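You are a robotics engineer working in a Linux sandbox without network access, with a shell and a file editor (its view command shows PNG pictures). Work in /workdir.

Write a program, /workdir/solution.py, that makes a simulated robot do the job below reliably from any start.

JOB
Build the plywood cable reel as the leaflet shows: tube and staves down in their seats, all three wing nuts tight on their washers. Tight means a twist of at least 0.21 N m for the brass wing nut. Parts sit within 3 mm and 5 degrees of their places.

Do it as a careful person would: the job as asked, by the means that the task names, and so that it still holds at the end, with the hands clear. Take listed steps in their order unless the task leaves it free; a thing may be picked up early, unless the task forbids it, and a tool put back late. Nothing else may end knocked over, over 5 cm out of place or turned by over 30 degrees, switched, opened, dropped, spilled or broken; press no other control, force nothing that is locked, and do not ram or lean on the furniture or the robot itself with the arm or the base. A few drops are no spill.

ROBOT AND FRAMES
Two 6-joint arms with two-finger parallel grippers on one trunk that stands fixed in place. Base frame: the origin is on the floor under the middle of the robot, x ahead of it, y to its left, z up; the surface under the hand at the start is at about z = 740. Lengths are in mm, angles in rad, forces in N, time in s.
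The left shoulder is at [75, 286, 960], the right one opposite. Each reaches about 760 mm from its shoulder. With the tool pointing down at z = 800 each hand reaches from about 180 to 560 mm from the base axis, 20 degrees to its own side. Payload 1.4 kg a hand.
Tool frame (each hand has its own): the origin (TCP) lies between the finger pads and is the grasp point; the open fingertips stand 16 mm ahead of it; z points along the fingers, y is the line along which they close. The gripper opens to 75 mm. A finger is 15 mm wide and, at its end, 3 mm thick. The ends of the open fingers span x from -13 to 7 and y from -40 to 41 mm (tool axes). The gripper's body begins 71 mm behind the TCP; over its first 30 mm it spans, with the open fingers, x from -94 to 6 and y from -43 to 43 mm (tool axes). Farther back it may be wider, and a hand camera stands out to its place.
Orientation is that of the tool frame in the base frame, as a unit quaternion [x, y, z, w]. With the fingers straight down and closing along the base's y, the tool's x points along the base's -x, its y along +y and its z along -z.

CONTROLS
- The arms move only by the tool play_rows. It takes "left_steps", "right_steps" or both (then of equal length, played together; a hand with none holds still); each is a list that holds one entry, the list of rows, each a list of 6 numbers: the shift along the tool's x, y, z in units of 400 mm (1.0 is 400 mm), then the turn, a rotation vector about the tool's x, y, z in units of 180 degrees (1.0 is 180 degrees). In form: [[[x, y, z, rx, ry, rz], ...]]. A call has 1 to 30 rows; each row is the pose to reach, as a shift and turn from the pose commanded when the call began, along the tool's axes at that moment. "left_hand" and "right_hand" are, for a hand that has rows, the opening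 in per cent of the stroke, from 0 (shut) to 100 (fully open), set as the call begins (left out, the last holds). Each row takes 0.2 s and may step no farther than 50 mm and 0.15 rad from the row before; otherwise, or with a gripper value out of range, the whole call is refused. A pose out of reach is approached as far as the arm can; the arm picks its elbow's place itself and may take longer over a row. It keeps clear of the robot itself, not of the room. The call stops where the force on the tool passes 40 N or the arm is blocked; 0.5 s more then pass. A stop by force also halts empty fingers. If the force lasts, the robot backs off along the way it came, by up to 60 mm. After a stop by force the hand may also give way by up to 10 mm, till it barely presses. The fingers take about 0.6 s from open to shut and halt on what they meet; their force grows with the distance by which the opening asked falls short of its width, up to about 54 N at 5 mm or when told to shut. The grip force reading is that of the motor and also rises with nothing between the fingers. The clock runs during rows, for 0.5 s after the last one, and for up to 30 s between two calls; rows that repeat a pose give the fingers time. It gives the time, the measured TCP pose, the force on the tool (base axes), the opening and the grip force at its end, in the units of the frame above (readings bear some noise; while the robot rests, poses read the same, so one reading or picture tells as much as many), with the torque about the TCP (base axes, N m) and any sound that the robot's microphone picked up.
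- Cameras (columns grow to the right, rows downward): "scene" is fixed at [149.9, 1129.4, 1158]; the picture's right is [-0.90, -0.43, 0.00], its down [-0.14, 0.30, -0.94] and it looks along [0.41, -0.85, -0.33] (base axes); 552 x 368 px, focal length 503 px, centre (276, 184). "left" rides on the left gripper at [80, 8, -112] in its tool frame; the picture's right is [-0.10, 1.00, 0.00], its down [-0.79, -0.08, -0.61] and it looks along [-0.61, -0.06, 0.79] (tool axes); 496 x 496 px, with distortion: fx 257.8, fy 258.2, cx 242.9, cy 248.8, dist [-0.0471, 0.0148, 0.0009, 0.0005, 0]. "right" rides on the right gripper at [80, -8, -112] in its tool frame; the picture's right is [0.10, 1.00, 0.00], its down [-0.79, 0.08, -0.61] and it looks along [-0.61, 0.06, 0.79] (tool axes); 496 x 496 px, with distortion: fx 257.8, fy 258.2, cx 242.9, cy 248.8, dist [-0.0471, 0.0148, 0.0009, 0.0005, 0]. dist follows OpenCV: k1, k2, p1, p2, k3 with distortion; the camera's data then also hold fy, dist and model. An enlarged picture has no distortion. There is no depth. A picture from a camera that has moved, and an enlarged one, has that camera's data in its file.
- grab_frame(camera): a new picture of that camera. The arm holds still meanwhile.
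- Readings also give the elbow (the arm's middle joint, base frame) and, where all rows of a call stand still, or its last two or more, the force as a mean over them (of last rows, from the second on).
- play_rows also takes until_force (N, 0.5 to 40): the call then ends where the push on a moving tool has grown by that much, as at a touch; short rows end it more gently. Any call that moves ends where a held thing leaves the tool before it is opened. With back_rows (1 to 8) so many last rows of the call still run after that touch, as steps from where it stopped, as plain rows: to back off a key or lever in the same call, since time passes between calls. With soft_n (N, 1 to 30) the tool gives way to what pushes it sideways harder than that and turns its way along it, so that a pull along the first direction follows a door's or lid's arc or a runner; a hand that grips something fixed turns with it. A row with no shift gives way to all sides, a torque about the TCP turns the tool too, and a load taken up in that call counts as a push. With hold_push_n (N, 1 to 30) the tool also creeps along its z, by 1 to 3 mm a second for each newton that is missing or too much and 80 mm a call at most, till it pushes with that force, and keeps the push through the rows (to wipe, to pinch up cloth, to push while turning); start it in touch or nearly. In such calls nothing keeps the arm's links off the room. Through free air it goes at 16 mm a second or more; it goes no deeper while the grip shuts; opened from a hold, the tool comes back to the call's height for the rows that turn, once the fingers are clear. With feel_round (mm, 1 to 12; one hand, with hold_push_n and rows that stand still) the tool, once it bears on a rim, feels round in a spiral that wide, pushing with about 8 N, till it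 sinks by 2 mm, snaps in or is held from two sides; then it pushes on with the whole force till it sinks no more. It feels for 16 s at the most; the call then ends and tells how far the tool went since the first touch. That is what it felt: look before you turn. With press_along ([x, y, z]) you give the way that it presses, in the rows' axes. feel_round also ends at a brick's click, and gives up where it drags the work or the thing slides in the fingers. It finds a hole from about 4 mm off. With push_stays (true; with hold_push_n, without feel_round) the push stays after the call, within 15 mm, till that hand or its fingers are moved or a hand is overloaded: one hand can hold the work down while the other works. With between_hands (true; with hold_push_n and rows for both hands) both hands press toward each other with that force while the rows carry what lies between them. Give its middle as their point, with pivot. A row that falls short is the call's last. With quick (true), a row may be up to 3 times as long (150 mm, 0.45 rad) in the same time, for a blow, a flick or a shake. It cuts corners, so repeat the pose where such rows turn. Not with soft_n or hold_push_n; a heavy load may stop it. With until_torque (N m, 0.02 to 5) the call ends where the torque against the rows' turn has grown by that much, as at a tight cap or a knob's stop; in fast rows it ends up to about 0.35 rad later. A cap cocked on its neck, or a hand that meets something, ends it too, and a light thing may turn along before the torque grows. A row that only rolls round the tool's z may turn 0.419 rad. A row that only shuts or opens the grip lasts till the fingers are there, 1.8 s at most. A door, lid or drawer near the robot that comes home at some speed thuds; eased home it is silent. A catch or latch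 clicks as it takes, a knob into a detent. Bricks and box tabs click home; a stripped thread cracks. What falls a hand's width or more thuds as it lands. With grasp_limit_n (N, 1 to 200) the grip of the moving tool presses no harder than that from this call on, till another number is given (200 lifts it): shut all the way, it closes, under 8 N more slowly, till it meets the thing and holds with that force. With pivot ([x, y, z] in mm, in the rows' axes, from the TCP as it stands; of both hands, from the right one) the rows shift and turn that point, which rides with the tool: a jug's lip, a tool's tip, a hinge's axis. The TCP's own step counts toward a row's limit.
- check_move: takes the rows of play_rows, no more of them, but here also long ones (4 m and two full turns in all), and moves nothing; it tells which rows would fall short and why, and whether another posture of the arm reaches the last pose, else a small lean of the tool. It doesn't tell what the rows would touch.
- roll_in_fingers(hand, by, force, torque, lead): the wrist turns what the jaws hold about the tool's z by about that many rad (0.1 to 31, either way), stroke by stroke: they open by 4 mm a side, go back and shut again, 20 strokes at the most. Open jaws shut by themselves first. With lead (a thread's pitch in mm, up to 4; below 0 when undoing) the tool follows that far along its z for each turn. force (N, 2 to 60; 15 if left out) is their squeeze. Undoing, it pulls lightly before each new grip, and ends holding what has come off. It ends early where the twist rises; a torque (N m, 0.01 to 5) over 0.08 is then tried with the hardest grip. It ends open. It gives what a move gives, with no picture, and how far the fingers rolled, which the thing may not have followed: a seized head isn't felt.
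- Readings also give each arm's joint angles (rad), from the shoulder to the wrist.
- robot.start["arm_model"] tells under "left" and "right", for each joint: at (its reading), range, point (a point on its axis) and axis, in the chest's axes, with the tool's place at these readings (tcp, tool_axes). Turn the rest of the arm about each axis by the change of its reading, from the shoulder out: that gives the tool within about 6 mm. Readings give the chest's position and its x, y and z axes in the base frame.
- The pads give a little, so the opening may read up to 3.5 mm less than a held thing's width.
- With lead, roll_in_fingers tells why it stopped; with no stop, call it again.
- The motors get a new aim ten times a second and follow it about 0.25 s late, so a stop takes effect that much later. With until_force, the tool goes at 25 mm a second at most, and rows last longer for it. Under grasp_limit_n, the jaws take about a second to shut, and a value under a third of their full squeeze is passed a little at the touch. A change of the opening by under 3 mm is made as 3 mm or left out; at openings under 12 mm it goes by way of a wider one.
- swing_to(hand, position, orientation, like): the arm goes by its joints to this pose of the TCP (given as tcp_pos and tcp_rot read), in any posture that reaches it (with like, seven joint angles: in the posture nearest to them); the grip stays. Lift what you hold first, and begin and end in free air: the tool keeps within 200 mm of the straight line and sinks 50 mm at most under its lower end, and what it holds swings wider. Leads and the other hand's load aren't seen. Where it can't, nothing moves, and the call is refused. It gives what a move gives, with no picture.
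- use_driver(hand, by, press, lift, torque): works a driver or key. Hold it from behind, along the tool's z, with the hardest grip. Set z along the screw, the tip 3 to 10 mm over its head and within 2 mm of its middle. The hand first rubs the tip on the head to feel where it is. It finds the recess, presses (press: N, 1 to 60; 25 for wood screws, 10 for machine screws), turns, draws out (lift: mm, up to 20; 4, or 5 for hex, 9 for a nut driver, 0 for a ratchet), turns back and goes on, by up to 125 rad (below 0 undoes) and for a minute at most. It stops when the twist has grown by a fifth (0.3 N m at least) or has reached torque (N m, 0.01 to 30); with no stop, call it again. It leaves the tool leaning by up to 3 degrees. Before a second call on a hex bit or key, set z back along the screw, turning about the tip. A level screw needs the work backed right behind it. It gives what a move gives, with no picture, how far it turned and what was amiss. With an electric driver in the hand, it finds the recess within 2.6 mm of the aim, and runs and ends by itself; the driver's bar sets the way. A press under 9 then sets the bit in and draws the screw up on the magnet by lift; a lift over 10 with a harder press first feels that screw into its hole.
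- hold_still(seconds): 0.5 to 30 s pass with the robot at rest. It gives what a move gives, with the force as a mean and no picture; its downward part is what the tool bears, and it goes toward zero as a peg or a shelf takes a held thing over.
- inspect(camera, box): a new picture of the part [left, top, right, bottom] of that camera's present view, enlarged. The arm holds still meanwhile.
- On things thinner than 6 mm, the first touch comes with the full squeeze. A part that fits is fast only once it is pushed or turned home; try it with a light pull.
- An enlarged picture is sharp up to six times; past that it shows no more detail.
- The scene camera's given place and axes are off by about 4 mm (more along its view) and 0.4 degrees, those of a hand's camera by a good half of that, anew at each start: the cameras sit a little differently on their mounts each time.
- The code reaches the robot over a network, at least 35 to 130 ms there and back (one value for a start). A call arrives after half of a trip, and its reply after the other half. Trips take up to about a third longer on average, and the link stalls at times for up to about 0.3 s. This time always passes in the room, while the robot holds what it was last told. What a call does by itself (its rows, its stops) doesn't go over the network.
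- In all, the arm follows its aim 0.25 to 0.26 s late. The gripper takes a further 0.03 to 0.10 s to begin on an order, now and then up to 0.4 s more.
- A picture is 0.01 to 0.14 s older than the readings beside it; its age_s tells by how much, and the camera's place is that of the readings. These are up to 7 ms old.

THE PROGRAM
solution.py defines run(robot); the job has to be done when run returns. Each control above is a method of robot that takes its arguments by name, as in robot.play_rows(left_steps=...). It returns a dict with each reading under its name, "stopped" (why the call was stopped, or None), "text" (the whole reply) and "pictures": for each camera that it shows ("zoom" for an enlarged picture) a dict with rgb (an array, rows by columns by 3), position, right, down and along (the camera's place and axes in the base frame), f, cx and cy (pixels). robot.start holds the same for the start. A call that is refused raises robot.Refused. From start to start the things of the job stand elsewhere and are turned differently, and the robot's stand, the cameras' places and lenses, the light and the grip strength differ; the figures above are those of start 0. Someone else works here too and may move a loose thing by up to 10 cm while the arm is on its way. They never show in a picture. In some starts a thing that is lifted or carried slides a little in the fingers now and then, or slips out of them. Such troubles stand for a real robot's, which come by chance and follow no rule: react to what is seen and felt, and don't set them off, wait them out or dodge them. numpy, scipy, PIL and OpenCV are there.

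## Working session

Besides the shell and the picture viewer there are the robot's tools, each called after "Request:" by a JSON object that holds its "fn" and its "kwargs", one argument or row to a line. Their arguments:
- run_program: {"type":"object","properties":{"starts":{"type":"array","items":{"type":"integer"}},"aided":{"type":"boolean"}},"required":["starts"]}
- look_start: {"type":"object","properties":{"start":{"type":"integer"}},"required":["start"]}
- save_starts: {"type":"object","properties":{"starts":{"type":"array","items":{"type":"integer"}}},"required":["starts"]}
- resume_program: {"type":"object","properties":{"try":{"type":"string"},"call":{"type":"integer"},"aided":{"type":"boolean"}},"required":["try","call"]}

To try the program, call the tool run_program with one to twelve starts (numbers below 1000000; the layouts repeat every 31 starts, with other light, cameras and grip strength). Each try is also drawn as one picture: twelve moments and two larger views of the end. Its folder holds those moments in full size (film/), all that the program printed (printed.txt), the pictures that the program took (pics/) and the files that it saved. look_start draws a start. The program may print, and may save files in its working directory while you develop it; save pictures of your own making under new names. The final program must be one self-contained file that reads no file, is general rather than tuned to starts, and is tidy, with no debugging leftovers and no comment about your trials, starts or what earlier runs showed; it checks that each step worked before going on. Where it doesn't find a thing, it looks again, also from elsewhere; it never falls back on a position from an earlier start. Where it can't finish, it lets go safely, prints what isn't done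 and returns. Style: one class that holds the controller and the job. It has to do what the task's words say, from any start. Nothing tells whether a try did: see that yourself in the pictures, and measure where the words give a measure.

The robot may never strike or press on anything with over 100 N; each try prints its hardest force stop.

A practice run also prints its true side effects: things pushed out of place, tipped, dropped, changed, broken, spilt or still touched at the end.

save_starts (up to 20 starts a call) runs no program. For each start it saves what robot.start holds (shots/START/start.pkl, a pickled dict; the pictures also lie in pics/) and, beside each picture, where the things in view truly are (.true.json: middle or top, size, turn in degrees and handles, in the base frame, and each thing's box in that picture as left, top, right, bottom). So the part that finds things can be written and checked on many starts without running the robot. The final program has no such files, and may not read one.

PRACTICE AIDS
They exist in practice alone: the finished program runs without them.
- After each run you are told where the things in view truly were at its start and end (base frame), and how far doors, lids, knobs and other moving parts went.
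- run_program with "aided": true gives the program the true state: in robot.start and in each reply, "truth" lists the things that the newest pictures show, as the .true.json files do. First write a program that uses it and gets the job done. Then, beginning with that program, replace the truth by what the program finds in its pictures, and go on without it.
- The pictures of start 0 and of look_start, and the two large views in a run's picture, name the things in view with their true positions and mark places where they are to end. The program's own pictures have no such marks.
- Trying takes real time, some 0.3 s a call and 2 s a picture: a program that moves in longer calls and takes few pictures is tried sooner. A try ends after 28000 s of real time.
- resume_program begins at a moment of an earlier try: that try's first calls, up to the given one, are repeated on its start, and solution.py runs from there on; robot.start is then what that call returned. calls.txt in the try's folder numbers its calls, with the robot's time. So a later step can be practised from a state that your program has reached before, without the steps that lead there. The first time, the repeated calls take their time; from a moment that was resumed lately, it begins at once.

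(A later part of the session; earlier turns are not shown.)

```bash
cd /workdir; cat src/e_look.py
```

```text
    # ------------------------------------------------------------ looking

    def shoot(self, camera, points=None):
        """Takes a picture; with points of the room, an enlarged one of just these."""
        if points is None:
            picture = self.robot.grab_frame(camera=camera)["pictures"][camera]
        else:
            lens = self.lenses[camera]
            pixels = np.clip(project(lens, carry(invert(self.pose(camera + " camera")), points)), 0, lens.size)
            low, high = pixels.min(0) - 12, pixels.max(0) + 12
            half = lens.size / 2 * np.clip(((high - low) / lens.size).max(), 1 / 5, 1)
            middle = np.clip((low + high) / 2, half, lens.size - half)
            frame = [int(x) for x in (*(middle - half), *(middle + half))]
            picture = self.robot.inspect(camera=camera, box=frame)["pictures"]["zoom"]
        view = make_view(camera, picture)
        if camera in SIDE:
            arm, stated = self.arms[camera], invert(self.arms[camera].base) @ stated_pose(picture)
            arm.pictures += 1
            arm.mount = arm.mount @ twist(untwist(invert(arm_frames(arm.q)[6] @ arm.mount) @ stated) / arm.pictures)
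            self.note_joints(camera, arm_joints(stated @ invert(arm.mount)))
        view.joints = {hand: (arm.q, arm.way.copy()) for hand, arm in self.arms.items()}
        self.orient(view)
        view.hidden = self.robot_mask(view)
        if points is None:
            self.whites[camera] = self.table_colour(view)
        view.white = self.whites[camera]
        view.hidden |= blacked_out(view)
        return view

    def orient(self, view):
        view.pose, slope = self.linearised(view.camera + " camera")
        view.up, view.spread = view.pose[2, :3], slope @ self.covariance @ slope.T

    def revisit(self, views):
        """Yields earlier pictures, each with the estimate set to the posture in which it was taken."""
        present = {hand: (arm.q, arm.way) for hand, arm in self.arms.items()}

        def assume(joints):
            for hand, (q, way) in joints.items():
                self.set_joints(hand, q)
                self.arms[hand].way = way.copy()

        try:
            for view in views:
                assume(view.joints)
                self.orient(view)
                yield view
        finally:
            assume(present)

    def robot_mask(self, view):
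        mask = np.zeros(view.size[::-1], np.uint8)
        for hand, arm in self.arms.items():
            tool = invert(view.pose) @ self.pose(hand)
            for piece in gripper_pieces(arm.opening):
                corners = carry(tool, piece)
                if corners[:, 2].max() > 10:
                    cv2.fillConvexPoly(mask, cv2.convexHull(np.clip(project(view, corners), -3e4, 3e4).astype(np.int32)), 1)
            if hand != view.camera:
                balls = self.arm_balls(hand, arm.q[None], arm.opening)[0]
                balls = balls[balls[:, 3] > 8.9]
                for place, radius in zip(carry(invert(view.pose), balls[:, :3]), balls[:, 3]):
                    if place[2] > radius:
                        cv2.circle(mask, project(view, place).astype(int).tolist(), int(radius * view.f / place[2]), 1, -1)
        grow = 2 * int(np.clip(view.f / (90 if view.camera in SIDE else 500), 3, 16)) + 1
        return cv2.dilate(mask, np.ones((grow, grow), np.uint8)) > 0

    def table_colour(self, view):
        """The colour of the bare table, which the camera's cast and brightness are judged by. It is as grey as the gripper."""
        x, y = np.meshgrid(np.arange(320, 760, 10.0), np.arange(-450, 700, 10.0))
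        places = np.c_[x.ravel(), y.ravel(), np.full(x.size, TABLE)]
        row, column, shown = pixel_at(view, project(view, carry(invert(view.pose), places)))
        if shown.sum() < 50:
            return self.whites.get(view.camera, np.median(view.smooth, axis=(0, 1)))
        colours = view.smooth[row[shown], column[shown]]
        tints = colours / np.median(np.vstack([view.smooth[view.hidden], colours]), axis=0)
        grey = colours[np.ptp(tints, axis=1) < 0.3 * tints.max(1)]
        return np.median(grey if len(grey) > 30 else colours, axis=0)

    def visible_edges(self, view, name, shape, pose):
        """The edges of the shape, at a pose in the camera's frame, that nothing known hides."""
        edges = shape.edges[facing(shape.edges, invert(pose)[:3, 3]) & distinct(view, shape.edges, pose)]
        edges = edges[pixel_at(view, project(view, carry(pose, edges[:, 0])))[2]]
        blockers = [(shape, pose)] + [(self.things[other].shape, invert(view.pose) @ self.pose(other))
                                      for other in self.others(name)]
        for blocker, where in blockers:
            starts = carry(invert(where) @ pose, edges[:, 0] + 0.25 * (edges[:, 2] + edges[:, 3]))
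            edges = edges[unblocked(starts, invert(where)[:3, 3], blocker)]
        return edges

    def measure(self, view, name, shape, pose, spread):
        """Fits the shape near a pose in the camera's frame. Gives None where too little of it is in sight."""
        edges = self.visible_edges(view, name, shape, pose)
        if len(edges) < 12:
            return None
        scale = view.f / norm(spot(pose, shape.centre))
        lever = np.c_[np.ones((1, 3)), np.full((1, 3), shape.radius * 0.7)]
        about = adjoint(shift(*-shape.centre))
        doubt = np.sqrt(np.linalg.eigvalsh(lever.T * (about @ spread @ about.T) * lever).max())
        estimate = np.zeros(6)
        if doubt * scale > 2.5 and doubt > 0.7:
            sample = shape.edges if np.trace(spread[3:, 3:]) > 0.2 ** 2 else edges
            sample = sample[self.rng.permutation(len(sample))[:260]]
            estimate = anneal(lambda twists, tolerance: match(view, shape, sample, pose @ twist(twists), tolerance)[0],
                              shape, spread, max(0.5, 1.5 / scale), self.rng)[0]
            edges = self.visible_edges(view, name, shape, pose @ twist(estimate))
            if len(edges) < 12:
                return SimpleNamespace(quality=0.0, surprise=0.0, edges=edges, good=np.zeros(len(edges), bool), pose=pose)
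        estimate, information, good = fit_edges(view, shape, edges, pose, spread, estimate, np.clip(2 * doubt * scale, 3, 7))
        fitted = pose @ twist(estimate)
        quality = good.mean() * np.clip(0.3 + 1.4 * colour_share(view, shape, fitted, edges), 0, 1)
        return SimpleNamespace(pose=fitted, twist=estimate, information=information, edges=edges, good=good,
                               quality=quality, surprise=estimate @ np.linalg.solve(spread, estimate))

    def observe(self, view, name, slack=None):
        """Corrects the estimate by what the picture shows of a thing, allowing for the covariance slack if need be.

        Gives True where the thing is seen, False where it should be and is not, None where it is hidden.
        """
        shape, frame = self.things[name].shape, view.camera + " camera"
        self.orient(view)
        pose, slope = self.relative(name, frame)
        spread = slope @ self.covariance @ slope.T + np.diag(PICTURE_NOISE ** 2)
        fit, extra = self.measure(view, name, shape, pose, spread), 0.0
        if fit is None:
            return None
        doubtful = fit.quality < (0.5 if kind_of(name) == "rod" else 0.8) or fit.surprise > 20
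        if slack is not None and doubtful and not sliver(view, fit):
            wider = self.measure(view, name, shape, pose, spread + slack)
            if wider and (wider.quality > fit.quality + 0.08 or fit.surprise > 30):
                fit, extra = wider, slack
        self.note_fit(view, name, fit)  # dev
        if fit.quality < 0.5 or fit.surprise > 45:
            return None if len(fit.edges) < 30 else False
        self.loosen(name, extra)
        known = np.linalg.solve(spread + extra, fit.twist)
        measured = fit.pose @ twist(np.linalg.solve(fit.information + 0.02 * np.linalg.inv(spread + extra), known))
        self.absorb(name, frame, measured, fit.information)
        return True

    def slack(self, name):
        """How far a thing may have gone from its estimate unnoticed: in the fingers, in its seat, or lying loose."""
        thing, pose = self.things[name], self.pose(name)
        if self.nodes[name].parent in SIDE:
            return self.finger_spread(name, 3, 1, 0.04, 0.12) + np.diag(np.eye(6)[5]) * 0.3 ** 2 * (thing.kind == "nut")
        if thing.kind == "rod":
            return self.room_spread(name, pose, 0.9, 0.3, 0.005, 0.001)
        if thing.seat is not None:
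            return self.room_spread(name, pose, 0.6, 0.5, 0.005, 0.8 if thing.kind == "nut" else 0.01)
        if thing.kind == "nut":
            return self.room_spread(name, pose, 5, 1, 0.12, 0.4)
        featureless = thing.shape.period == 0 and looks_round(thing.shape, pose)
        return self.room_spread(name, pose, 5, 0.3, 0.004, 0.002 if featureless else 8 / thing.shape.radius)

    def follow_slide(self, view, name):
        """Notes how far a long thing has slid down in the fingers, which only its ends show."""
        shape, pose, drops = self.things[name].shape, self.pose(name), np.arange(-3, 30.0)
        ends = shape.edges[np.abs(shape.edges[:, 1] @ pose[2, :3]) < 0.5]
        scores, shares = match(view, shape, ends, invert(view.pose) @ shift(z=-drops) @ pose, 1.0)
        best = scores.argmax()
        if scores[best] > scores[np.abs(drops) < 3].max() + 0.2 and shares[best] > 0.1:
            print(f"the {name} has slid in the fingers")
            self.nodes[name].pose = invert(self.pose(view.camera)) @ shift(z=-drops[best]) @ pose
            self.loosen(name, self.room_spread(name, pose, 1, 1.5, 0.02, 0.02))

    def surroundings(self, name):
        outline = carry(self.pose(name), self.things[name].shape.outline)
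        return np.vstack([outline + step for step in 12 * np.r_[np.eye(3), -np.eye(3)]])

    def look(self, camera, names, points=None):
        """Observes things in a picture of some points, by default of the first thing. Gives what was seen of each."""
        view = self.shoot(camera, self.surroundings(names[0]) if points is None else points)
        for name in names:
            if self.nodes[name].parent == camera and kind_of(name) in ("tube", "stave"):
                self.follow_slide(view, name)
        return {name: self.observe(view, name, self.slack(name) if camera in SIDE else None) for name in names}

    def room_spread(self, name, pose, level, height, tilt, yaw):
        """The covariance of a thing at a pose whose centre may be off by these deviations in the room's axes."""
        shape = self.shapes[kind_of(name)]
        A = adjoint(invert(pose) @ shift(*spot(pose, shape.centre)))
        return A @ np.diag(np.square([level, level, height, tilt, tilt, yaw])) @ A.T

    def finger_spread(self, name, slide, across, cant, pivot):
        """The covariance of a held thing that may have moved along and across the pads, and turned between them."""
        pose, shape = self.nodes[name].pose, self.things[name].shape
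        small = shape.radius < 30
        A = adjoint(invert(pose) @ shift(*spot(pose, shape.centre) * small))
        return A @ np.diag(np.square([slide, across, slide, cant, pivot * (1 + small), cant])) @ A.T

    def register(self, name, pose, spread, parent=None):
        kind = kind_of(name)
        thing = self.things.setdefault(name, SimpleNamespace(
            kind=kind, shape=self.shapes[kind], hand="left", failed=[], balks=[], absent=[], vain_searches=0))
        thing.lost, thing.seat, thing.checked = False, None, False
        self.anchor(name, parent, pose, spread)

    # ------------------------------------------------------------ finding things

    def others(self, name):
        return [other for other, thing in self.things.items() if other != name and not thing.lost]

    def explained(self, view, name, floor):
        """The pixels that other known things cover, as far as they stand out over a floor."""
        mask = np.zeros(view.size[::-1], np.uint8)
        for other in self.others(name):
            shape = self.things[other].shape
            if shape.colour is not None:
                for part in shape.parts:
                    places = carry(self.pose(other), part)
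                    corners = carry(invert(view.pose), places)
                    if corners[:, 2].min() > 10 and (floor < TABLE + 50 or places[:, 2].max() > floor + 5):
                        cv2.fillConvexPoly(mask, cv2.convexHull(np.rint(project(view, corners)).astype(np.int32)), 1)
        return cv2.dilate(mask, np.ones((5, 5), np.uint8)) > 0

    def plausible(self, name, pose):
        """Whether a thing at a pose would be over the table, not in mid-air, and neither inside another nor the same as one."""
        shape = self.shapes[kind_of(name)]
        inside, outline = carry(pose, shape.inside), carry(pose, shape.outline)
        borne = kind_of(name) == "flange" or outline[:, 2].min() < TABLE + REST_HEIGHT + 12
        for other in self.others(name):
            distance, frame = self.things[other].shape.distance, invert(self.pose(other))
            apart = 0.65 * min(shape.radius, 20) if self.things[other].seat is None else 22
            if (np.mean(distance(carry(frame, inside + 3 * UP * (shape.radius < 30))) < 0.5) > 0.25
                    or kind_of(other) == kind_of(name) and norm(self.centre(other) - inside.mean(0)) < apart):
                return False
            borne = borne or distance(carry(frame, outline)).min() < 6
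        return borne and self.inland[map_cells(inside.mean(0))] > 0

    def vote(self, views, name, points, colour, doubt, floor=TABLE):
        """The share of the pictures that show a colour at points of the room; one where they are covered counts as doubt."""
        votes, voters = np.zeros(points.size // 3, np.float32), np.full(points.size // 3, 0.3, np.float32)
        for view in views:
            row, column, shown = pixel_at(view, project(view, carry(invert(view.pose), points.reshape(-1, 3))))
            covered = self.explained(view, name, floor)[row, column]
            votes += shown * ~covered * colour_maps(view)[colour, row, column]
            voters += shown * np.where(covered, doubt, 1.0)
        return (votes / voters).reshape(points.shape[:-1])

    def likely_places(self, views, name, rest, floor, near=None, reach=np.inf):
        """Poses on a level surface at which the pictures agree on the colour and outline of a thing, best first."""
        shape = self.shapes[kind_of(name)]
        xs, ys = MAP_AXES
        if near is not None:
            xs, ys = (axis[np.abs(axis - middle) < reach + shape.radius] for axis, middle in zip((xs, ys), near))
        if min(len(xs), len(ys)) < 3:
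            return []
        grid = np.stack(np.meshgrid(xs, ys, indexing="ij"), -1)
        inside, around = (carry(rest, points) for points in (shape.inside, shape.around))
        heights = np.unique(np.round(inside[:, 2] / 30), return_inverse=True)[1]
        levels = np.array([inside[heights == i, 2].mean() for i in range(heights.max() + 1)])
        around = around[np.abs(around[:, 2, None] - levels).min(1) < 6]
        points = np.array([np.dstack([grid, np.full(grid.shape[:2], floor + level)]) for level in levels])
        layers, size = self.vote(views, name, points, shape.colour, 0.3, floor) ** 1.5, int(shape.radius / 4) + 6
        yaws = np.arange(0, 2 * PI, PI / 12) if shape.radius > 30 and not looks_round(shape, rest) else np.zeros(1)
        scores = np.zeros((len(yaws),) + grid.shape[:2])
        for i, yaw in enumerate(yaws):
            kernels = np.zeros((len(levels), 2 * size + 1, 2 * size + 1), np.float32)
            for points, weight in ((inside, 1.0), (around, -0.6)):
                cells = np.rint(carry(turn("z", yaw), points)[:, :2] / 4).astype(int) + size
                np.add.at(kernels, (np.abs(points[:, 2, None] - levels).argmin(1), *cells.T), weight / max(1, len(points)))
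            scores[i] = sum(cv2.filter2D(a, -1, k, borderType=cv2.BORDER_REPLICATE) for a, k in zip(layers, kernels))
        best = ndimage.gaussian_filter(scores.max(0), 0.7) * (self.inland[map_cells(grid)] > 0)
        if floor > TABLE + 50 and kind_of(name) != "flange":
            best *= norm(grid - self.centre("reel")[:2]) < 140
        peaks = np.argwhere((best == ndimage.maximum_filter(best, max(5, int(shape.radius / 10)))) & (best > 0.03))
        if not len(peaks):
            return []
        peaks = peaks[np.argsort(-best[tuple(peaks.T)])[:40]]
        poses = np.array([shift(*grid[i, j], floor) @ turn("z", yaws[scores[:, i, j].argmax()]) @ rest for i, j in peaks])
        fits, shares = np.array([match(view, shape, shape.edges[::3], invert(view.pose) @ poses, 2 + shape.radius / 20)
                                 for view in views]).transpose(1, 0, 2)
        merits = best[tuple(peaks.T)] * ((fits * shares).sum(0) / (shares.sum(0) + 0.5)) ** 2
        return [pose for pose in poses[np.argsort(-merits)] if self.plausible(name, pose)]

    def best_views(self, views, name, pose, count):
        """The pictures that show most of a thing at a pose."""
        shape = self.shapes[kind_of(name)]
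        merits = []
        for view in views:
            seen = invert(view.pose) @ pose
            share = len(self.visible_edges(view, name, shape, seen)) / max(1, facing(shape.edges, invert(seen)[:3, 3]).sum())
            steep = 0.4 + abs(unit(view.pose[:3, 3] - pose[:3, 3])[2])
            merits.append(share ** 2 * steep * view.f / norm(spot(seen, shape.centre)) * (share > 0.25))
        return [views[i] for i in np.argsort(merits)[::-1][:count] if merits[i] > 0.1 * max(merits)]

    def try_place(self, views, name, pose, level, height, tilt, yaw=None):
        """Fits a thing near a pose, by default at any turn, to the pictures that show it best. Gives quality and pose."""
        shape = self.shapes[kind_of(name)]
        views = self.best_views(views, name, pose, 3)
        round_about = looks_round(shape, pose)
        yaw = 0.002 if round_about else yaw or (0.3 if shape.radius > 30 else 1.8)
        sample = shape.edges[self.rng.permutation(len(shape.edges))[:300]]
        trust = 1.0 if any(norm((view.pose - views[0].pose)[:3, 3]) > 20 for view in views) else 0.78
        best = 0.0, pose

        def spread(view, pose, *deviations):
            A = adjoint(invert(pose) @ view.pose)
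            return self.room_spread(name, pose, *deviations) + A @ view.spread @ A.T

        for first in views[:2]:
            seen = invert(first.pose) @ pose
            finest = max(0.5, 1.5 * norm(seen[:3, 3]) / first.f)

            def score(twists, tolerance):
                value, share = match(first, shape, sample, seen @ twist(twists), tolerance)
                return value * np.minimum(1, 3 * share)

            seen = seen @ twist(anneal(score, shape, spread(first, pose, level, height, tilt, yaw), finest, self.rng, 300)[0])
            if round_about and shape.period:
                turned = seen @ turn("z", np.arange(0, shape.period, 0.025))
                seen = turned[match(first, shape, shape.edges, turned, 1.5 * finest)[0].argmax()]
            found, qualities = first.pose @ seen, []
            for view in sorted(views, key=lambda view: view is not first):
                fit = self.measure(view, name, shape, invert(view.pose) @ found,
                                   spread(view, found, 2.5, max(1.5, height / 2), max(0.015, tilt / 3), 0.04))
                qualities.append(fit.quality * (0.5 if sliver(view, fit, 0.25 * (shape.radius < 30)) else 1) if fit else 0.0)
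                if view is first and fit:
                    found = view.pose @ fit.pose
            quality = float(np.mean(qualities) + np.median(qualities)) / 2 * trust
            best = max(best, (quality, found), key=lambda result: result[0])
            if best[0] > 0.75:
                break
        return best

    def floor_under(self, name, place):
        """The height of the known surface next below a place."""
        heights = np.arange(TABLE, place[2] + 4, 0.5)
        points = np.c_[np.tile(place[:2], (len(heights), 1)), heights]
        solid = np.zeros(len(heights), bool)
        for other in self.others(name):
            if self.things[other].kind in ("board", "reel", "top", "hub") or other == "ribs" and kind_of(name) == "washer":
                solid |= self.things[other].shape.distance(carry(invert(self.pose(other)), points)) < 0.3
        return heights[solid].max(initial=TABLE)

    def rested(self, name, pose):
        """The pose raised or lowered a little, so that the thing just rests on the table or on what is known to be there."""
        poses = shift(z=np.arange(-8, 8.1, 0.5)) @ pose
        points = carry(poses, self.shapes[kind_of(name)].outline)
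        gaps = [self.things[other].shape.distance(carry(invert(self.pose(other)), points)) for other in self.others(name)]
        free = np.min([points[..., 2] - TABLE, *gaps], (0, 2)) > -0.5
        return poses[free.argmax()] if free.any() and not free[0] else pose

    def best_place(self, views, name, stances, near, reach):
        """The pose that best explains the pictures, among some stances (rest, height of the floor, looseness of its tilt)."""
        shape, absent = self.shapes[kind_of(name)], self.things[name].absent if name in self.things else []
        best, results = SimpleNamespace(quality=0.0), []

        def consider(guess, rest, floor, level, tilt, yaw=None):
            nonlocal best
            height = 1.0 + min(60 * tilt, shape.radius / 8)
            quality, pose = self.try_place(views, name, guess, level, height, tilt, yaw)
            quality -= 0.15 * sum(norm(spot(pose, shape.centre) - place) < 15 for place in absent)
            if self.plausible(name, pose):
                results.append(SimpleNamespace(quality=quality, pose=pose, rest=rest, floor=floor, tilt=tilt, height=height))
                best = results[-1] if quality > best.quality + 0.04 else best

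        for rest, floor, tilt in stances:
            for guess in self.likely_places(views, name, rest, floor, near, reach)[:4]:
                consider(guess, rest, floor, 4 + shape.radius / 15, tilt)
                if best.quality > 0.75:
                    break
            if best.quality > 0.8:
                break
        if near is not None and kind_of(name) != "flange":
            for result in sorted(results, key=lambda result: -result.quality)[:3]:
                if best.quality < 0.75 and result.quality > 0.25:
                    consider(result.pose, result.rest, result.floor, 3, 0.2, 0.3)
        return best

    def find(self, views, name, stances, near=None, reach=np.inf, least=0.55):
        """Searches the pictures for a thing, within some reach of a place if one is given, and takes it into the estimate."""
        shape, best = self.shapes[kind_of(name)], self.best_place(views, name, stances, near, reach)
        self.note_find(name, best)  # dev
        if best.quality < least:
            return False
        if shape.radius < 30 and "board" in self.things:
            best.floor = self.floor_under(name, np.r_[spot(best.pose, shape.centre)[:2], best.floor + 3])
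        pose = best.pose if best.tilt > 0.05 else standing(shape, best.pose, best.rest, best.floor)
        if best.tilt > 0.05 and kind_of(name) in ("tube", "stave", "hub"):
            pose, best.height = self.rested(name, pose), 2.5
        misses = len(self.things[name].absent) if name in self.things else 0
        self.register(name, pose, self.room_spread(name, pose, 12, best.height / 2 + 7 * (misses % 2), best.tilt, 0.08))
        for view in self.revisit(self.best_views(views, name, pose, 9)):
            self.observe(view, name)
        for view in self.revisit(views):
            self.orient(view)
        return True

    def map_table(self, views):
        """Notes where the table is, also close behind what hides it, and where the top flange's rest may stand on it."""
        cells = np.stack(np.meshgrid(*MAP_AXES, [TABLE], indexing="ij"), -1)[:, :, 0]
        under = {name: thing.shape.distance(carry(invert(self.pose(name)), cells + (self.centre(name)[2] - TABLE) * UP))
                 for name, thing in self.things.items() if not thing.lost}
        covered = [distance < (50 if kind_of(name) == "stave" else 14) for name, distance in under.items()]
        table = (self.vote(views, None, cells, BARE, 0.0) > 0.45) | np.any(covered, 0)
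        wood = np.minimum(*(self.vote(views, None, cells + height * UP, WOOD, 0.1) for height in (15, 24))) > 0.4
        wood = ndimage.binary_opening(wood & (under["top"] < 130)) | (norm((cells - self.centre("top"))[..., :2]) < 120)
        table = ndimage.binary_fill_holes(ndimage.binary_closing(table | wood, iterations=3))
        table = ndimage.binary_opening(table, iterations=4)
        self.inland = ndimage.distance_transform_edt(np.pad(table, 1))[1:-1, 1:-1] * MAP_STEP
        self.off_rest, self.off_back = (
            (ndimage.distance_transform_edt(~area) - ndimage.distance_transform_edt(area)) * MAP_STEP
            for area in (wood, ~table & (cells[..., 0] > 620) & (np.abs(cells[..., 1] - 150) < 600)))

    def place_board(self):
        """The washers lie in a row on ribs, on the far half of their board."""
        places = np.array([self.centre(name) for name in self.others(None) if kind_of(name) == "washer"])
        if len(places) < 2:
            return
        middle = (places.max(0) + places.min(0)) / 2
        row = places[places[:, 1].argmax()] - places[places[:, 1].argmin()]
        pose = shift(*middle[:2], TABLE) @ turn("z", np.arctan2(-row[0], row[1])) @ shift(-35)
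        self.register("board", pose, self.room_spread("board", pose, 1, 0.5, 0.002, 0.01))
        self.register("ribs", EYE, np.full(6, 1e-3), "board")
```

```bash
cd /workdir; cat src/f_move.py; cat src/j_job.py
```

```text
    # ------------------------------------------------------------ moving

    def solve(self, hand, tools):
        """The joint readings at which the tool truly stands at a pose, or at each of many."""
        true = arm_joints(invert(self.nodes[hand + " base"].pose) @ tools)
        reachable = np.isfinite(true).all(-1)
        q = true.copy()
        for _ in range(3 if true.size < 3000 else 1):
            q[reachable] += true[reachable] - self.true_joints(hand, q[reachable])
        return q

    def lag_terms(self, hand, q, way):
        """What the command must lead a joint by is made of a bias, friction, friction from weight, and the load's pull."""
        own, carried = weight_torques(q, *self.load(hand))
        return np.stack(np.broadcast_arrays(1.0, way, way * np.abs(own + carried), -carried / STIFFNESS), -1)

    def lead(self, hand, q, way):
        """The command that holds the joints at q, or just turns them the given ways."""
        return q + dot(self.lag_terms(hand, q, way), self.arms[hand].lag)

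    def send(self, commands, opening=None, **options):
        """Plays rows of joint commands, for one hand or both."""
        rows = {}
        for hand, joints in commands.items():
            rows[hand], last = [], self.arms[hand].command
            for q in np.clip(joints, LOWEST + 0.004, HIGHEST - 0.004):
                rows[hand] += list(subdivided(last, q, 3 if options.get("quick") else 1))
                last = q
        length = max(map(len, rows.values()))
        rows = {hand: np.array(joints + joints[-1:] * (length - len(joints))) for hand, joints in rows.items()}
        if opening is not None:
            options.update({hand + "_hand": float(np.clip(opening / 0.75, 0, 100)) for hand in rows})
        for first in range(0, length, 30):
            for hand, joints in rows.items():
                arm, joints = self.arms[hand], joints[first:first + 30]
                steps = untwist(invert(arm_frames(arm.command)[6]) @ arm_frames(joints)[6])
                options[hand + "_steps"] = [(steps / [400, 400, 400, PI, PI, PI]).tolist()]
                arm.command = joints[-1]
            try:
                reply = self.robot.play_rows(**options)
            except self.robot.Refused as refusal:
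                for hand in rows:
                    self.resync(hand)
                raise Trouble(f"the move was refused: {refusal}")
            self.read(reply)
            shortfalls = [float(mm) for mm in re.findall(r"short by ([0-9.]+) mm", reply["text"])]
            if reply["stopped"] or "out of reach" in reply["text"]:
                for hand in rows:
                    self.resync(hand)
                if reply["stopped"] or max(shortfalls, default=np.inf) > 10:
                    raise Trouble("the move was cut short: " + (reply["stopped"] or "out of reach"))

    def play(self, paths, free=True, press=0.0, focus=np.zeros(3), **options):
        """Moves the hands along paths of joint readings, bearing down with a force at a point of the tool.

        In free air the joints' lag is learned from the outcome.
        """
        commands, last_ways = {}, {}
        for hand, path in paths.items():
            ways, way, last = [], np.zeros(6), self.arms[hand].q
            for q in path:
                turning = np.abs(q - last) > PLAY
                way, last = np.where(turning, np.sign(q - last), way), np.where(turning, q, last)
                ways.append(way)
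            last_ways[hand], rests = way, 2 if options.get("quick") else 1
            path = np.vstack([path] + rests * [path[-1:]])
            bearing = weight_torques(path, press / 9.81, focus)[1] / STIFFNESS
            commands[hand] = self.lead(hand, path, np.array(ways + rests * ways[-1:])) + bearing
        paths = {hand: np.vstack([self.arms[hand].q, path]) for hand, path in paths.items()}
        self.send(commands, **options)
        for hand, path in paths.items():
            arm = self.arms[hand]
            for j in range(6):
                far = path[np.abs(path[:, j] - path[-1, j]) > 0.02, j]
                if len(far) and abs(arm.q[j] - far[-1]) > 0.01:
                    arm.way[j] = np.sign(arm.q[j] - far[-1])
                    arm.extra[j] = 0
                    if free and not options.get("quick") and arm.way[j] == last_ways[hand][j]:
                        self.learn_lag(hand, j)

    def read(self, reply):
        for hand, arm in self.arms.items():
            self.note_joints(hand, self.joint_reading(reply, hand))
            arm.opening, arm.torque = reply[hand + "_opening"], reply[hand + "_ft_torque"]

    def note_joints(self, hand, q):
        arm = self.arms[hand]
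        moved = np.abs(q - arm.q) > 0.0007
        arm.way = np.clip(arm.way + moved * (q - arm.q) / PLAY, -1, 1)
        if moved.any():
            self.set_joints(hand, q)
        arm.q = q

    def learn_lag(self, hand, j):
        arm = self.arms[hand]
        terms = self.lag_terms(hand, arm.q, arm.way)[j]
        arm.lag_spread[j] += np.diag(np.square([0.001, 0.0003, 0, 0]))
        lever = arm.lag_spread[j] @ terms
        gain = lever / (terms @ lever + 0.004 ** 2)
        arm.lag[j] += gain * np.clip(arm.command[j] - arm.q[j] - terms @ arm.lag[j], -0.012, 0.012)
        arm.lag_spread[j] -= np.outer(gain, lever)

    def resync(self, hand):
        """At the start and after a stop the robot's own command is unknown; a swing to where the hand stands sets it."""
        arm = self.arms[hand]
        arm.command = arm.q
        for height in (0, 3, 8):
            command = self.lead(hand, arm.q, 0.0)
            tool = shift(z=height) @ arm.base @ arm_frames(np.clip(command, LOWEST + 0.01, HIGHEST - 0.01))[6]
            try:
                reply = self.robot.swing_to(hand=hand, position=tool[:3, 3].tolist(),
                                            orientation=Rotation.from_matrix(tool[:3, :3]).as_quat().tolist())
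            except self.robot.Refused:
                continue
            self.read(reply)
            arm.command = arm.q if reply["stopped"] else arm_joints(invert(arm.base) @ tool)
            if not reply["stopped"]:
                return

    def glide(self, hand, waypoints, step=7.0, **options):
        """Moves the tool along straight lines, by about step mm a row."""
        tools, last = [], self.pose(hand)
        for goal in waypoints:
            move = untwist(invert(last) @ goal)
            count = int(max(norm(move[:3]), 200 * norm(move[3:])) / step) + 1
            tools += list(last @ twist(np.linspace(0, 1, count + 1)[1:, None] * move))
            last = goal
        path = self.solve(hand, np.array(tools))
        if joint_slack(path).min() < -0.02:
            raise Trouble("a pose is out of reach")
        self.play({hand: path}, **options)

    def nudge(self, hand, wanted):
        """Turns sticking joints by a few mrad, with a short pulse beyond their friction, and learns what that takes."""
        arm = self.arms[hand]
        before, way = arm.q, np.sign(wanted)
        side, each = (way > 0).astype(int), np.arange(6)
        pulse = self.lead(hand, before, 1.25 * way) + way * arm.extra[each, side] + wanted / PULSE_GAIN
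        self.send({hand: np.array([pulse, self.lead(hand, before + wanted, 0.0)])})
        got = way * (arm.q - before)
        short = (np.abs(wanted) - got) / PULSE_GAIN
        arm.extra[each, side] += np.abs(way) * np.where(got < 0.0005, np.clip(short, 0.003, 0.008), 0.35 * short)
        arm.extra = np.clip(arm.extra, -0.012, 0.025)

    def offsets(self, hand, goal, focus):
        """The shift and turn (room axes) from a point of the tool to its goal, and how the joints move that point."""
        tool = self.pose(hand)
        A = adjoint(invert(shift(*spot(tool, focus))) @ tool)
        return A @ untwist(invert(tool) @ goal), A @ arm_screws(self.true_joints(hand, self.arms[hand].q))

    def settle(self, hand, goal, allowed, focus=np.zeros(3), tries=7):
        """Brings a point of the tool to its goal within what is allowed in level, height, tilt and yaw.

        Where no height is given, it brings the point to where a turn of the shoulder alone lowers it onto the goal.
        Gives how many corrections that took.
        """
        level, height, tilt, yaw = allowed
        weights, stalls = 1 / np.array([level, level, height or 1, tilt, tilt, yaw]), 1.0
        for count in range(tries):
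            error, slope = self.offsets(hand, goal, focus)
            if norm(error[:2]) > 6 or norm(error[3:5]) > tilt + 0.05 or abs(error[5]) > yaw + 0.05:
                self.glide(hand, [goal if height else self.poised(hand, goal)], step=4)
                continue
            if height is None:
                if not 0.3 * POISE < -error[2] < 2 * POISE:
                    self.lower(hand, -error[2] - POISE - stalls * np.sign(error[2] + POISE), focus)
                    stalls += 2.5
                    continue
                share = slope[:, 1] / slope[2, 1]
                error, slope = error - share * error[2], slope - np.outer(share, slope[2])
            error, slope = weights * error, weights[:, None] * slope
            self.note_settle(hand, count, error)  # dev
            if max(norm(error[:2]), abs(error[2]), norm(error[3:5]), abs(error[5])) < 1:
                return count
            steps = np.linalg.pinv(slope * JOINT_SETS[:, None], 1e-6) @ error * JOINT_SETS
            noise = norm(slope.T) * 0.6 * (PULSE_NOISE * JOINT_SETS + 0.2 * np.abs(steps))
            step = steps[np.argmin(norm(steps @ slope.T - error) ** 2 + norm(noise) ** 2 + norm(steps / 0.04) ** 2)]
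            if np.abs(step).max() > 0.025:
                self.play({hand: self.arms[hand].q + np.array([step / 2, step])})
            else:
                self.nudge(hand, step * 0.014 / max(0.014, np.abs(step).max()))
        return tries

    def poised(self, hand, goal, height=POISE):
        """The pose a little above the goal from which a turn of the shoulder alone lowers the tool onto it."""
        base = self.nodes[hand + " base"].pose
        true = arm_joints(invert(base) @ goal)
        if joint_slack(true) < -0.2:
            raise Trouble("a pose is out of reach")
        true[1] -= height / (norm((goal - base)[:2, 3]) - 20)
        return base @ arm_frames(true)[6]

    def lower(self, hand, depth, focus=np.zeros(3)):
        """Lowers a point of the tool by the shoulder alone, so that friction keeps the other joints where they are."""
        angle = -depth / self.offsets(hand, self.pose(hand), focus)[1][2, 1]
        shares = np.minimum(np.arange(1, abs(depth) / 4 + 2) * 4 / abs(depth), 1)
        shoulder = np.eye(6)[1]
        self.send({hand: self.lead(hand, self.arms[hand].q + shares[:, None] * angle * shoulder, np.sign(angle) * shoulder)})

    def release(self, hand, opening):
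        """Frees the jaws while the push is taken out of the arm, so that the hand neither dips nor lifts what it held."""
        arm = self.arms[hand]
        self.send({hand: self.lead(hand, arm.q[None], arm.way / 2)}, opening, grasp_limit_n=FULL_GRIP)

    def set_jaws(self, hand, opening, force=FULL_GRIP):
        self.send({hand: self.arms[hand].command[None]}, opening, grasp_limit_n=force)

    def paced(self, corners, first=12.0, last=8.0, fastest=42.0):
        """Rows along straight lines in joint space, short near both ends; a radian counts as 330 mm."""
        fine = np.vstack([corners[:1]] + [np.linspace(a, b, 21)[1:] for a, b in zip(corners, corners[1:])])
        tools = arm_frames(fine)[6]
        steps = untwist(invert(tools[:-1]) @ tools[1:])
        along = np.r_[0, np.cumsum(np.maximum(norm(steps[:, :3]), 330 * norm(steps[:, 3:])) + 1e-6)]
        rate = 1 / np.minimum(np.minimum(first + along, last + (along[-1] - along)), fastest)
        time = np.r_[0, np.cumsum(np.diff(along) * (rate[1:] + rate[:-1]) / 2)]
        moments = np.linspace(0, time[-1], int(time[-1] + 0.7) + 2)[1:] if time[-1] > 1 else time[-1:]
        return np.array([np.interp(moments, time, joint) for joint in fine.T]).T

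    def move(self, hand, goal, opening=None):
        """Brings the joints through free air to the given readings."""
        if joint_slack(goal) < 0:
            raise Trouble("a pose is out of reach")
        self.play({hand: self.route(hand, goal, max(self.arms[hand].opening, opening or 0))}, opening=opening)

    def park(self, hand):
        """Takes an arm aside, to where it least hides the reel from the scene camera."""
        goals = arm_joints(np.array([pointing(polar(250, heading, 40), heading, 0.2) for heading in SIDE[hand] * PARK_HEADINGS]))
        balls = self.arm_balls(hand, goals, 40)
        aside = segment_distance(balls[..., :3], self.pose("scene camera")[:3, 3], self.centre("reel") + 70 * UP) - balls[..., 3]
        goal = goals[np.minimum(aside.min(1) // 25, 3).argmax()]
        if np.abs(goal - self.arms[hand].q).max() > 0.1:
            self.move(hand, goal)

    def travel(self, hand, tool, opening=None):
        """Brings the tool through free air to a pose, with the other arm out of the way."""
        self.park(OTHER[hand])
        self.move(hand, self.solve(hand, tool), opening)

    # ------------------------------------------------------------ the job

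    def survey_pictures(self, sway=0.0):
        """Pictures of the whole table, from the empty hands high above it and from the scene camera."""
        views, hands = [], [hand for hand in SIDE if not self.arms[hand].held]
        for stations in zip(*(SURVEY_STATIONS[hand] for hand in hands)):
            paths = {}
            for hand, (heading, radius, height, lean, roll) in zip(hands, stations):
                goal = arm_joints(pointing(polar(radius, heading + sway, height - 960), heading + sway, lean, roll))
                paths[hand] = self.paced(np.array([self.arms[hand].q, goal]), 30, 15)
            self.play(paths, opening=75)
            views += [self.shoot(hand) for hand in hands]
        return views + [self.shoot("scene")]

    def stances(self, name, fallen):
        """The ways in which a thing may lie: its rest, the height of its floor, and how loose its tilt is."""
        kind = kind_of(name)
        rests, deck = self.shapes[kind].rests, TABLE + PLY
        if fallen and self.things["top"].seat is not None:
            deck = self.pose("top")[2, 3]
        if kind == "flange":
            return [(rests[0], deck - PLY, 0.004)]
        if kind == "top":
            floors = [TABLE + REST_HEIGHT] + fallen * [TABLE + 5, deck + 125, deck + ROD_TOP - 8]
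            return [(rests[0], floor, 0.12) for floor in floors]
        if kind in ("washer", "nut"):
            floors = [TABLE + 2, TABLE + 10] + ([deck + 1] if deck > TABLE + PLY else [])
            usual = [(rest, floor, 0.04) for floor in floors for rest in rests] + [(rests[0], TABLE + 3, 0.3)]
            return [(rests[0], TABLE + BOARD + RIB, 0.01)] * (kind == "washer") + usual
        if kind == "reel" or not fallen:
            return [(rests[0], TABLE, 0.002 if kind == "reel" else 0.004)]
        beds = (TABLE + 2, 0.07), (TABLE + 10, 0.15), (deck + 6, 0.12)
        return [(rest, floor, tilt) for floor, tilt in beds for rest in rests]

    def survey(self):
        """Finds the parts, if need be from more places, and maps the table. What stays hidden is searched for later."""
        views = []
        for sway in (0.0, -0.15, 0.15):
            views += self.survey_pictures(sway)
            for name in PARTS:
                if name not in self.others(None) and not self.find(views, name, self.stances(name, False)):
                    self.register(name, shift(450, 0, TABLE), np.ones(6))
                    self.things[name].lost = True
                if name == "washer 2":
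                    self.place_board()
            if not any(thing.lost for thing in self.things.values()):
                break
        if self.things["top"].lost:
            raise Trouble("the top flange is nowhere to be seen")
        self.map_table(views)
        for k, place in enumerate(ROD_PLACES):
            self.register(f"rod {k}", shift(*place + ROD_TOP * UP), [0.2, 0.2, 0.4, 0.002, 0.002, 0.001], "reel")

    def seats(self, name):
        """The poses in the room at which a part may be mounted."""
        kind = kind_of(name)
        yaws = {"stave": np.zeros(1), "top": THIRDS, "hub": THIRDS}.get(kind, HEADINGS)
        places = [EYE]
        if kind == "stave":
            places = turn("z", THIRDS + PI / 3)
        elif kind in ("washer", "nut"):
            places = [shift(*self.nodes[f"rod {k}"].pose[:2, 3]) for k in range(3)]
        taken = [thing.seat for thing in self.things.values() if thing.kind == kind and thing.seat is not None]
        seats = np.array([shift(z=SEATINGS[kind].height) @ place @ turn("z", yaw) for place in places for yaw in yaws])
        centre = self.shapes[kind].centre
        return self.pose("reel") @ seats[[all(norm(spot(seat, centre) - spot(other, centre)) > 20 for other in taken)
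                                          for seat in seats]]

    def choose_station(self):
        """The nearest free place for the reel at which the left hand can turn a nut on each rod, and what is in the way."""
        here, base = self.centre("reel")[:2], self.nodes["left base"].pose[:2, 3]
        places = np.vstack([here, np.stack(np.meshgrid(np.arange(280, 560, 8.0), np.arange(-60, 460, 8.0)), -1).reshape(-1, 2)])
        drags, radii = norm(places - here), norm(places - base)
        sweeps = np.where(drags > 0, SWEEP - 20 + np.minimum(drags / 6, 20), 0)
        farthest = norm(places[:, None] - here + carry(self.pose("reel"), ROD_PLACES)[:, :2] - base).max(1)
        costs = drags / 60 + (np.maximum(farthest - FARTHEST_ROD, 0) / 9) ** 2 + (np.maximum(330 - radii, 0) / 20) ** 2
        costs += 2 * (drags > 0) + (np.maximum(140 - self.inland[map_cells(places)], 0) / 15) ** 2 * (drags > 0)
        costs += np.where(self.off_rest[map_cells(places)] < sweeps, 1000, 0)
        blockers = {}
        for name in self.others("reel"):
            if self.nodes[name].parent is None:
                outline = carry(self.pose(name), self.things[name].shape.outline)[:, None, :2]
                overlap = sweeps - segment_distance(outline, here, places).min(0)
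                if kind_of(name) in ("board", "washer", "top"):
                    costs += (np.maximum(overlap, 0) / 3) ** 2
                else:
                    blockers[name] = overlap > 0
                    costs += 4 * blockers[name]
        best = costs.argmin()
        return places[best], [name for name, blocks in blockers.items() if blocks[best]]

    def drag_reel(self, place):
        """Pulls the reel over the table by one of its rods."""
        bare = all(thing.seat is None for thing in self.things.values())
        grasps = [grasp for grasp in self.shapes["reel"].grasps if grasp.final == bare]
        poses = np.array([grasp.pose for grasp in grasps])
        start, way = self.pose("reel"), np.r_[place - self.centre("reel")[:2], 0]
        leading = unit((start @ poses - start)[:, :2, 3]) @ unit(way[:2])
        costs = {hand: 4 * (1 - leading) + sum(self.move_cost(hand, "reel", shift(*share * way) @ start, poses, grasps[0].opening)
                                               for share in (0, 0.5, 1.1)) for hand in SIDE}
        hand = min(SIDE, key=lambda hand: costs[hand].min())
        if np.isinf(costs[hand].min()):
            raise Trouble("no way to pull the reel")
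        grasp = grasps[costs[hand].argmin()]
        if self.grasp(hand, "reel", grasp):
            before = self.pose(hand)
            try:
                self.glide(hand, [shift(*way + 6 * unit(way)) @ before], step=5, free=False, press=1.5)
            finally:
                pose = shift(*(self.pose(hand) - before)[:2, 3]) @ self.pose("reel")
                self.anchor("reel", None, pose, self.room_spread("reel", pose, 3 + norm(way) / 20, 0.5, 0.002, norm(way) / 600))
                self.arms[hand].way_out = self.approach("reel", self.pose(hand), EYE)[1::-1]
            self.release(hand, grasp.opening)
            self.withdraw(hand)
            if not self.look(hand, [self.cover()])[self.cover()]:
                self.locate_reel()

    def station_reel(self):
        """Brings the bottom flange to where the left hand can work all three rods from above."""
        for _ in range(5):
            try:
                if self.things["reel"].lost:
                    self.locate_reel()
                place, blockers = self.choose_station()
                if norm(place - self.centre("reel")[:2]) < 14:
                    break
                self.kept = self.centre("reel")[:2], place
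                for name in blockers:
                    self.bring(name, to_seat=False)
                self.drag_reel(place)
            except MISHAPS as trouble:
                print(trouble)
                self.recover()
            finally:
                self.kept = None
        self.stationed = True

    def shaded(self, name):
        """Whether neither hand could get at a thing once the top flange is on."""
        pose, costs = self.lying(name), []
        grasps = [grasp for grasp in self.things[name].shape.grasps if pose[2, :3] @ grasp.up > 0.97]
        tools = np.stack(self.approach(name, pose, np.array([grasp.pose for grasp in grasps])), 1)
        for margin in (0, 30):
            self.register("top shadow", shift(z=SEATINGS["top"].height + margin), np.full(6, 1e-3), "reel")
            costs.append([self.path_cost(hand, tools, grasps[-1].opening, PARTS[1:]) for hand in SIDE])
        del self.things["top shadow"]
        return np.max(costs, 0).min() > 7

    def clear_shade(self):
        """Moves the nuts that the finished reel would put out of reach."""
        for name in self.others(None):
            if kind_of(name) == "nut" and self.shaded(name):
                try:
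                    self.bring(name, to_seat=False)
                except Trouble as trouble:
                    print(trouble)

    def do_step(self, kind):
        """Mounts all parts of a kind, the nearest first. One that gives trouble is tried again after the others."""
        names = sorted((name for name in PARTS if kind_of(name) == kind), key=lambda name: self.centre(name)[0])
        for last_round in (False, True):
            for name in names:
                if not self.things[name].checked:
                    try:
                        self.bring(name)
                    except Trouble as trouble:
                        if last_round or any(arm.held for arm in self.arms.values()):
                            raise
                        print(trouble)

    def finish(self):
        """Sets down what is still in a hand and takes both hands clear."""
        for hand, arm in self.arms.items():
            try:
                self.recover()
                if arm.held:
                    self.put_back(hand)
                self.park(hand)
            except MISHAPS as trouble:
                print(trouble)

    def build(self):
        try:
            for hand in SIDE:
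                self.resync(hand)
            self.survey()
            self.station_reel()
            self.clear_shade()
            for kind in SEATINGS:
                self.do_step(kind)
        except (*MISHAPS, self.robot.Refused) as trouble:
            print(trouble)
        self.finish()
        undone = [name for name in PARTS[1:] if name not in self.things or not self.things[name].checked]
        print("not done: " + ", ".join(undone) if undone else "the reel is built and its nuts are tight")


def run(robot):
    ReelBuilder(robot).build()
```

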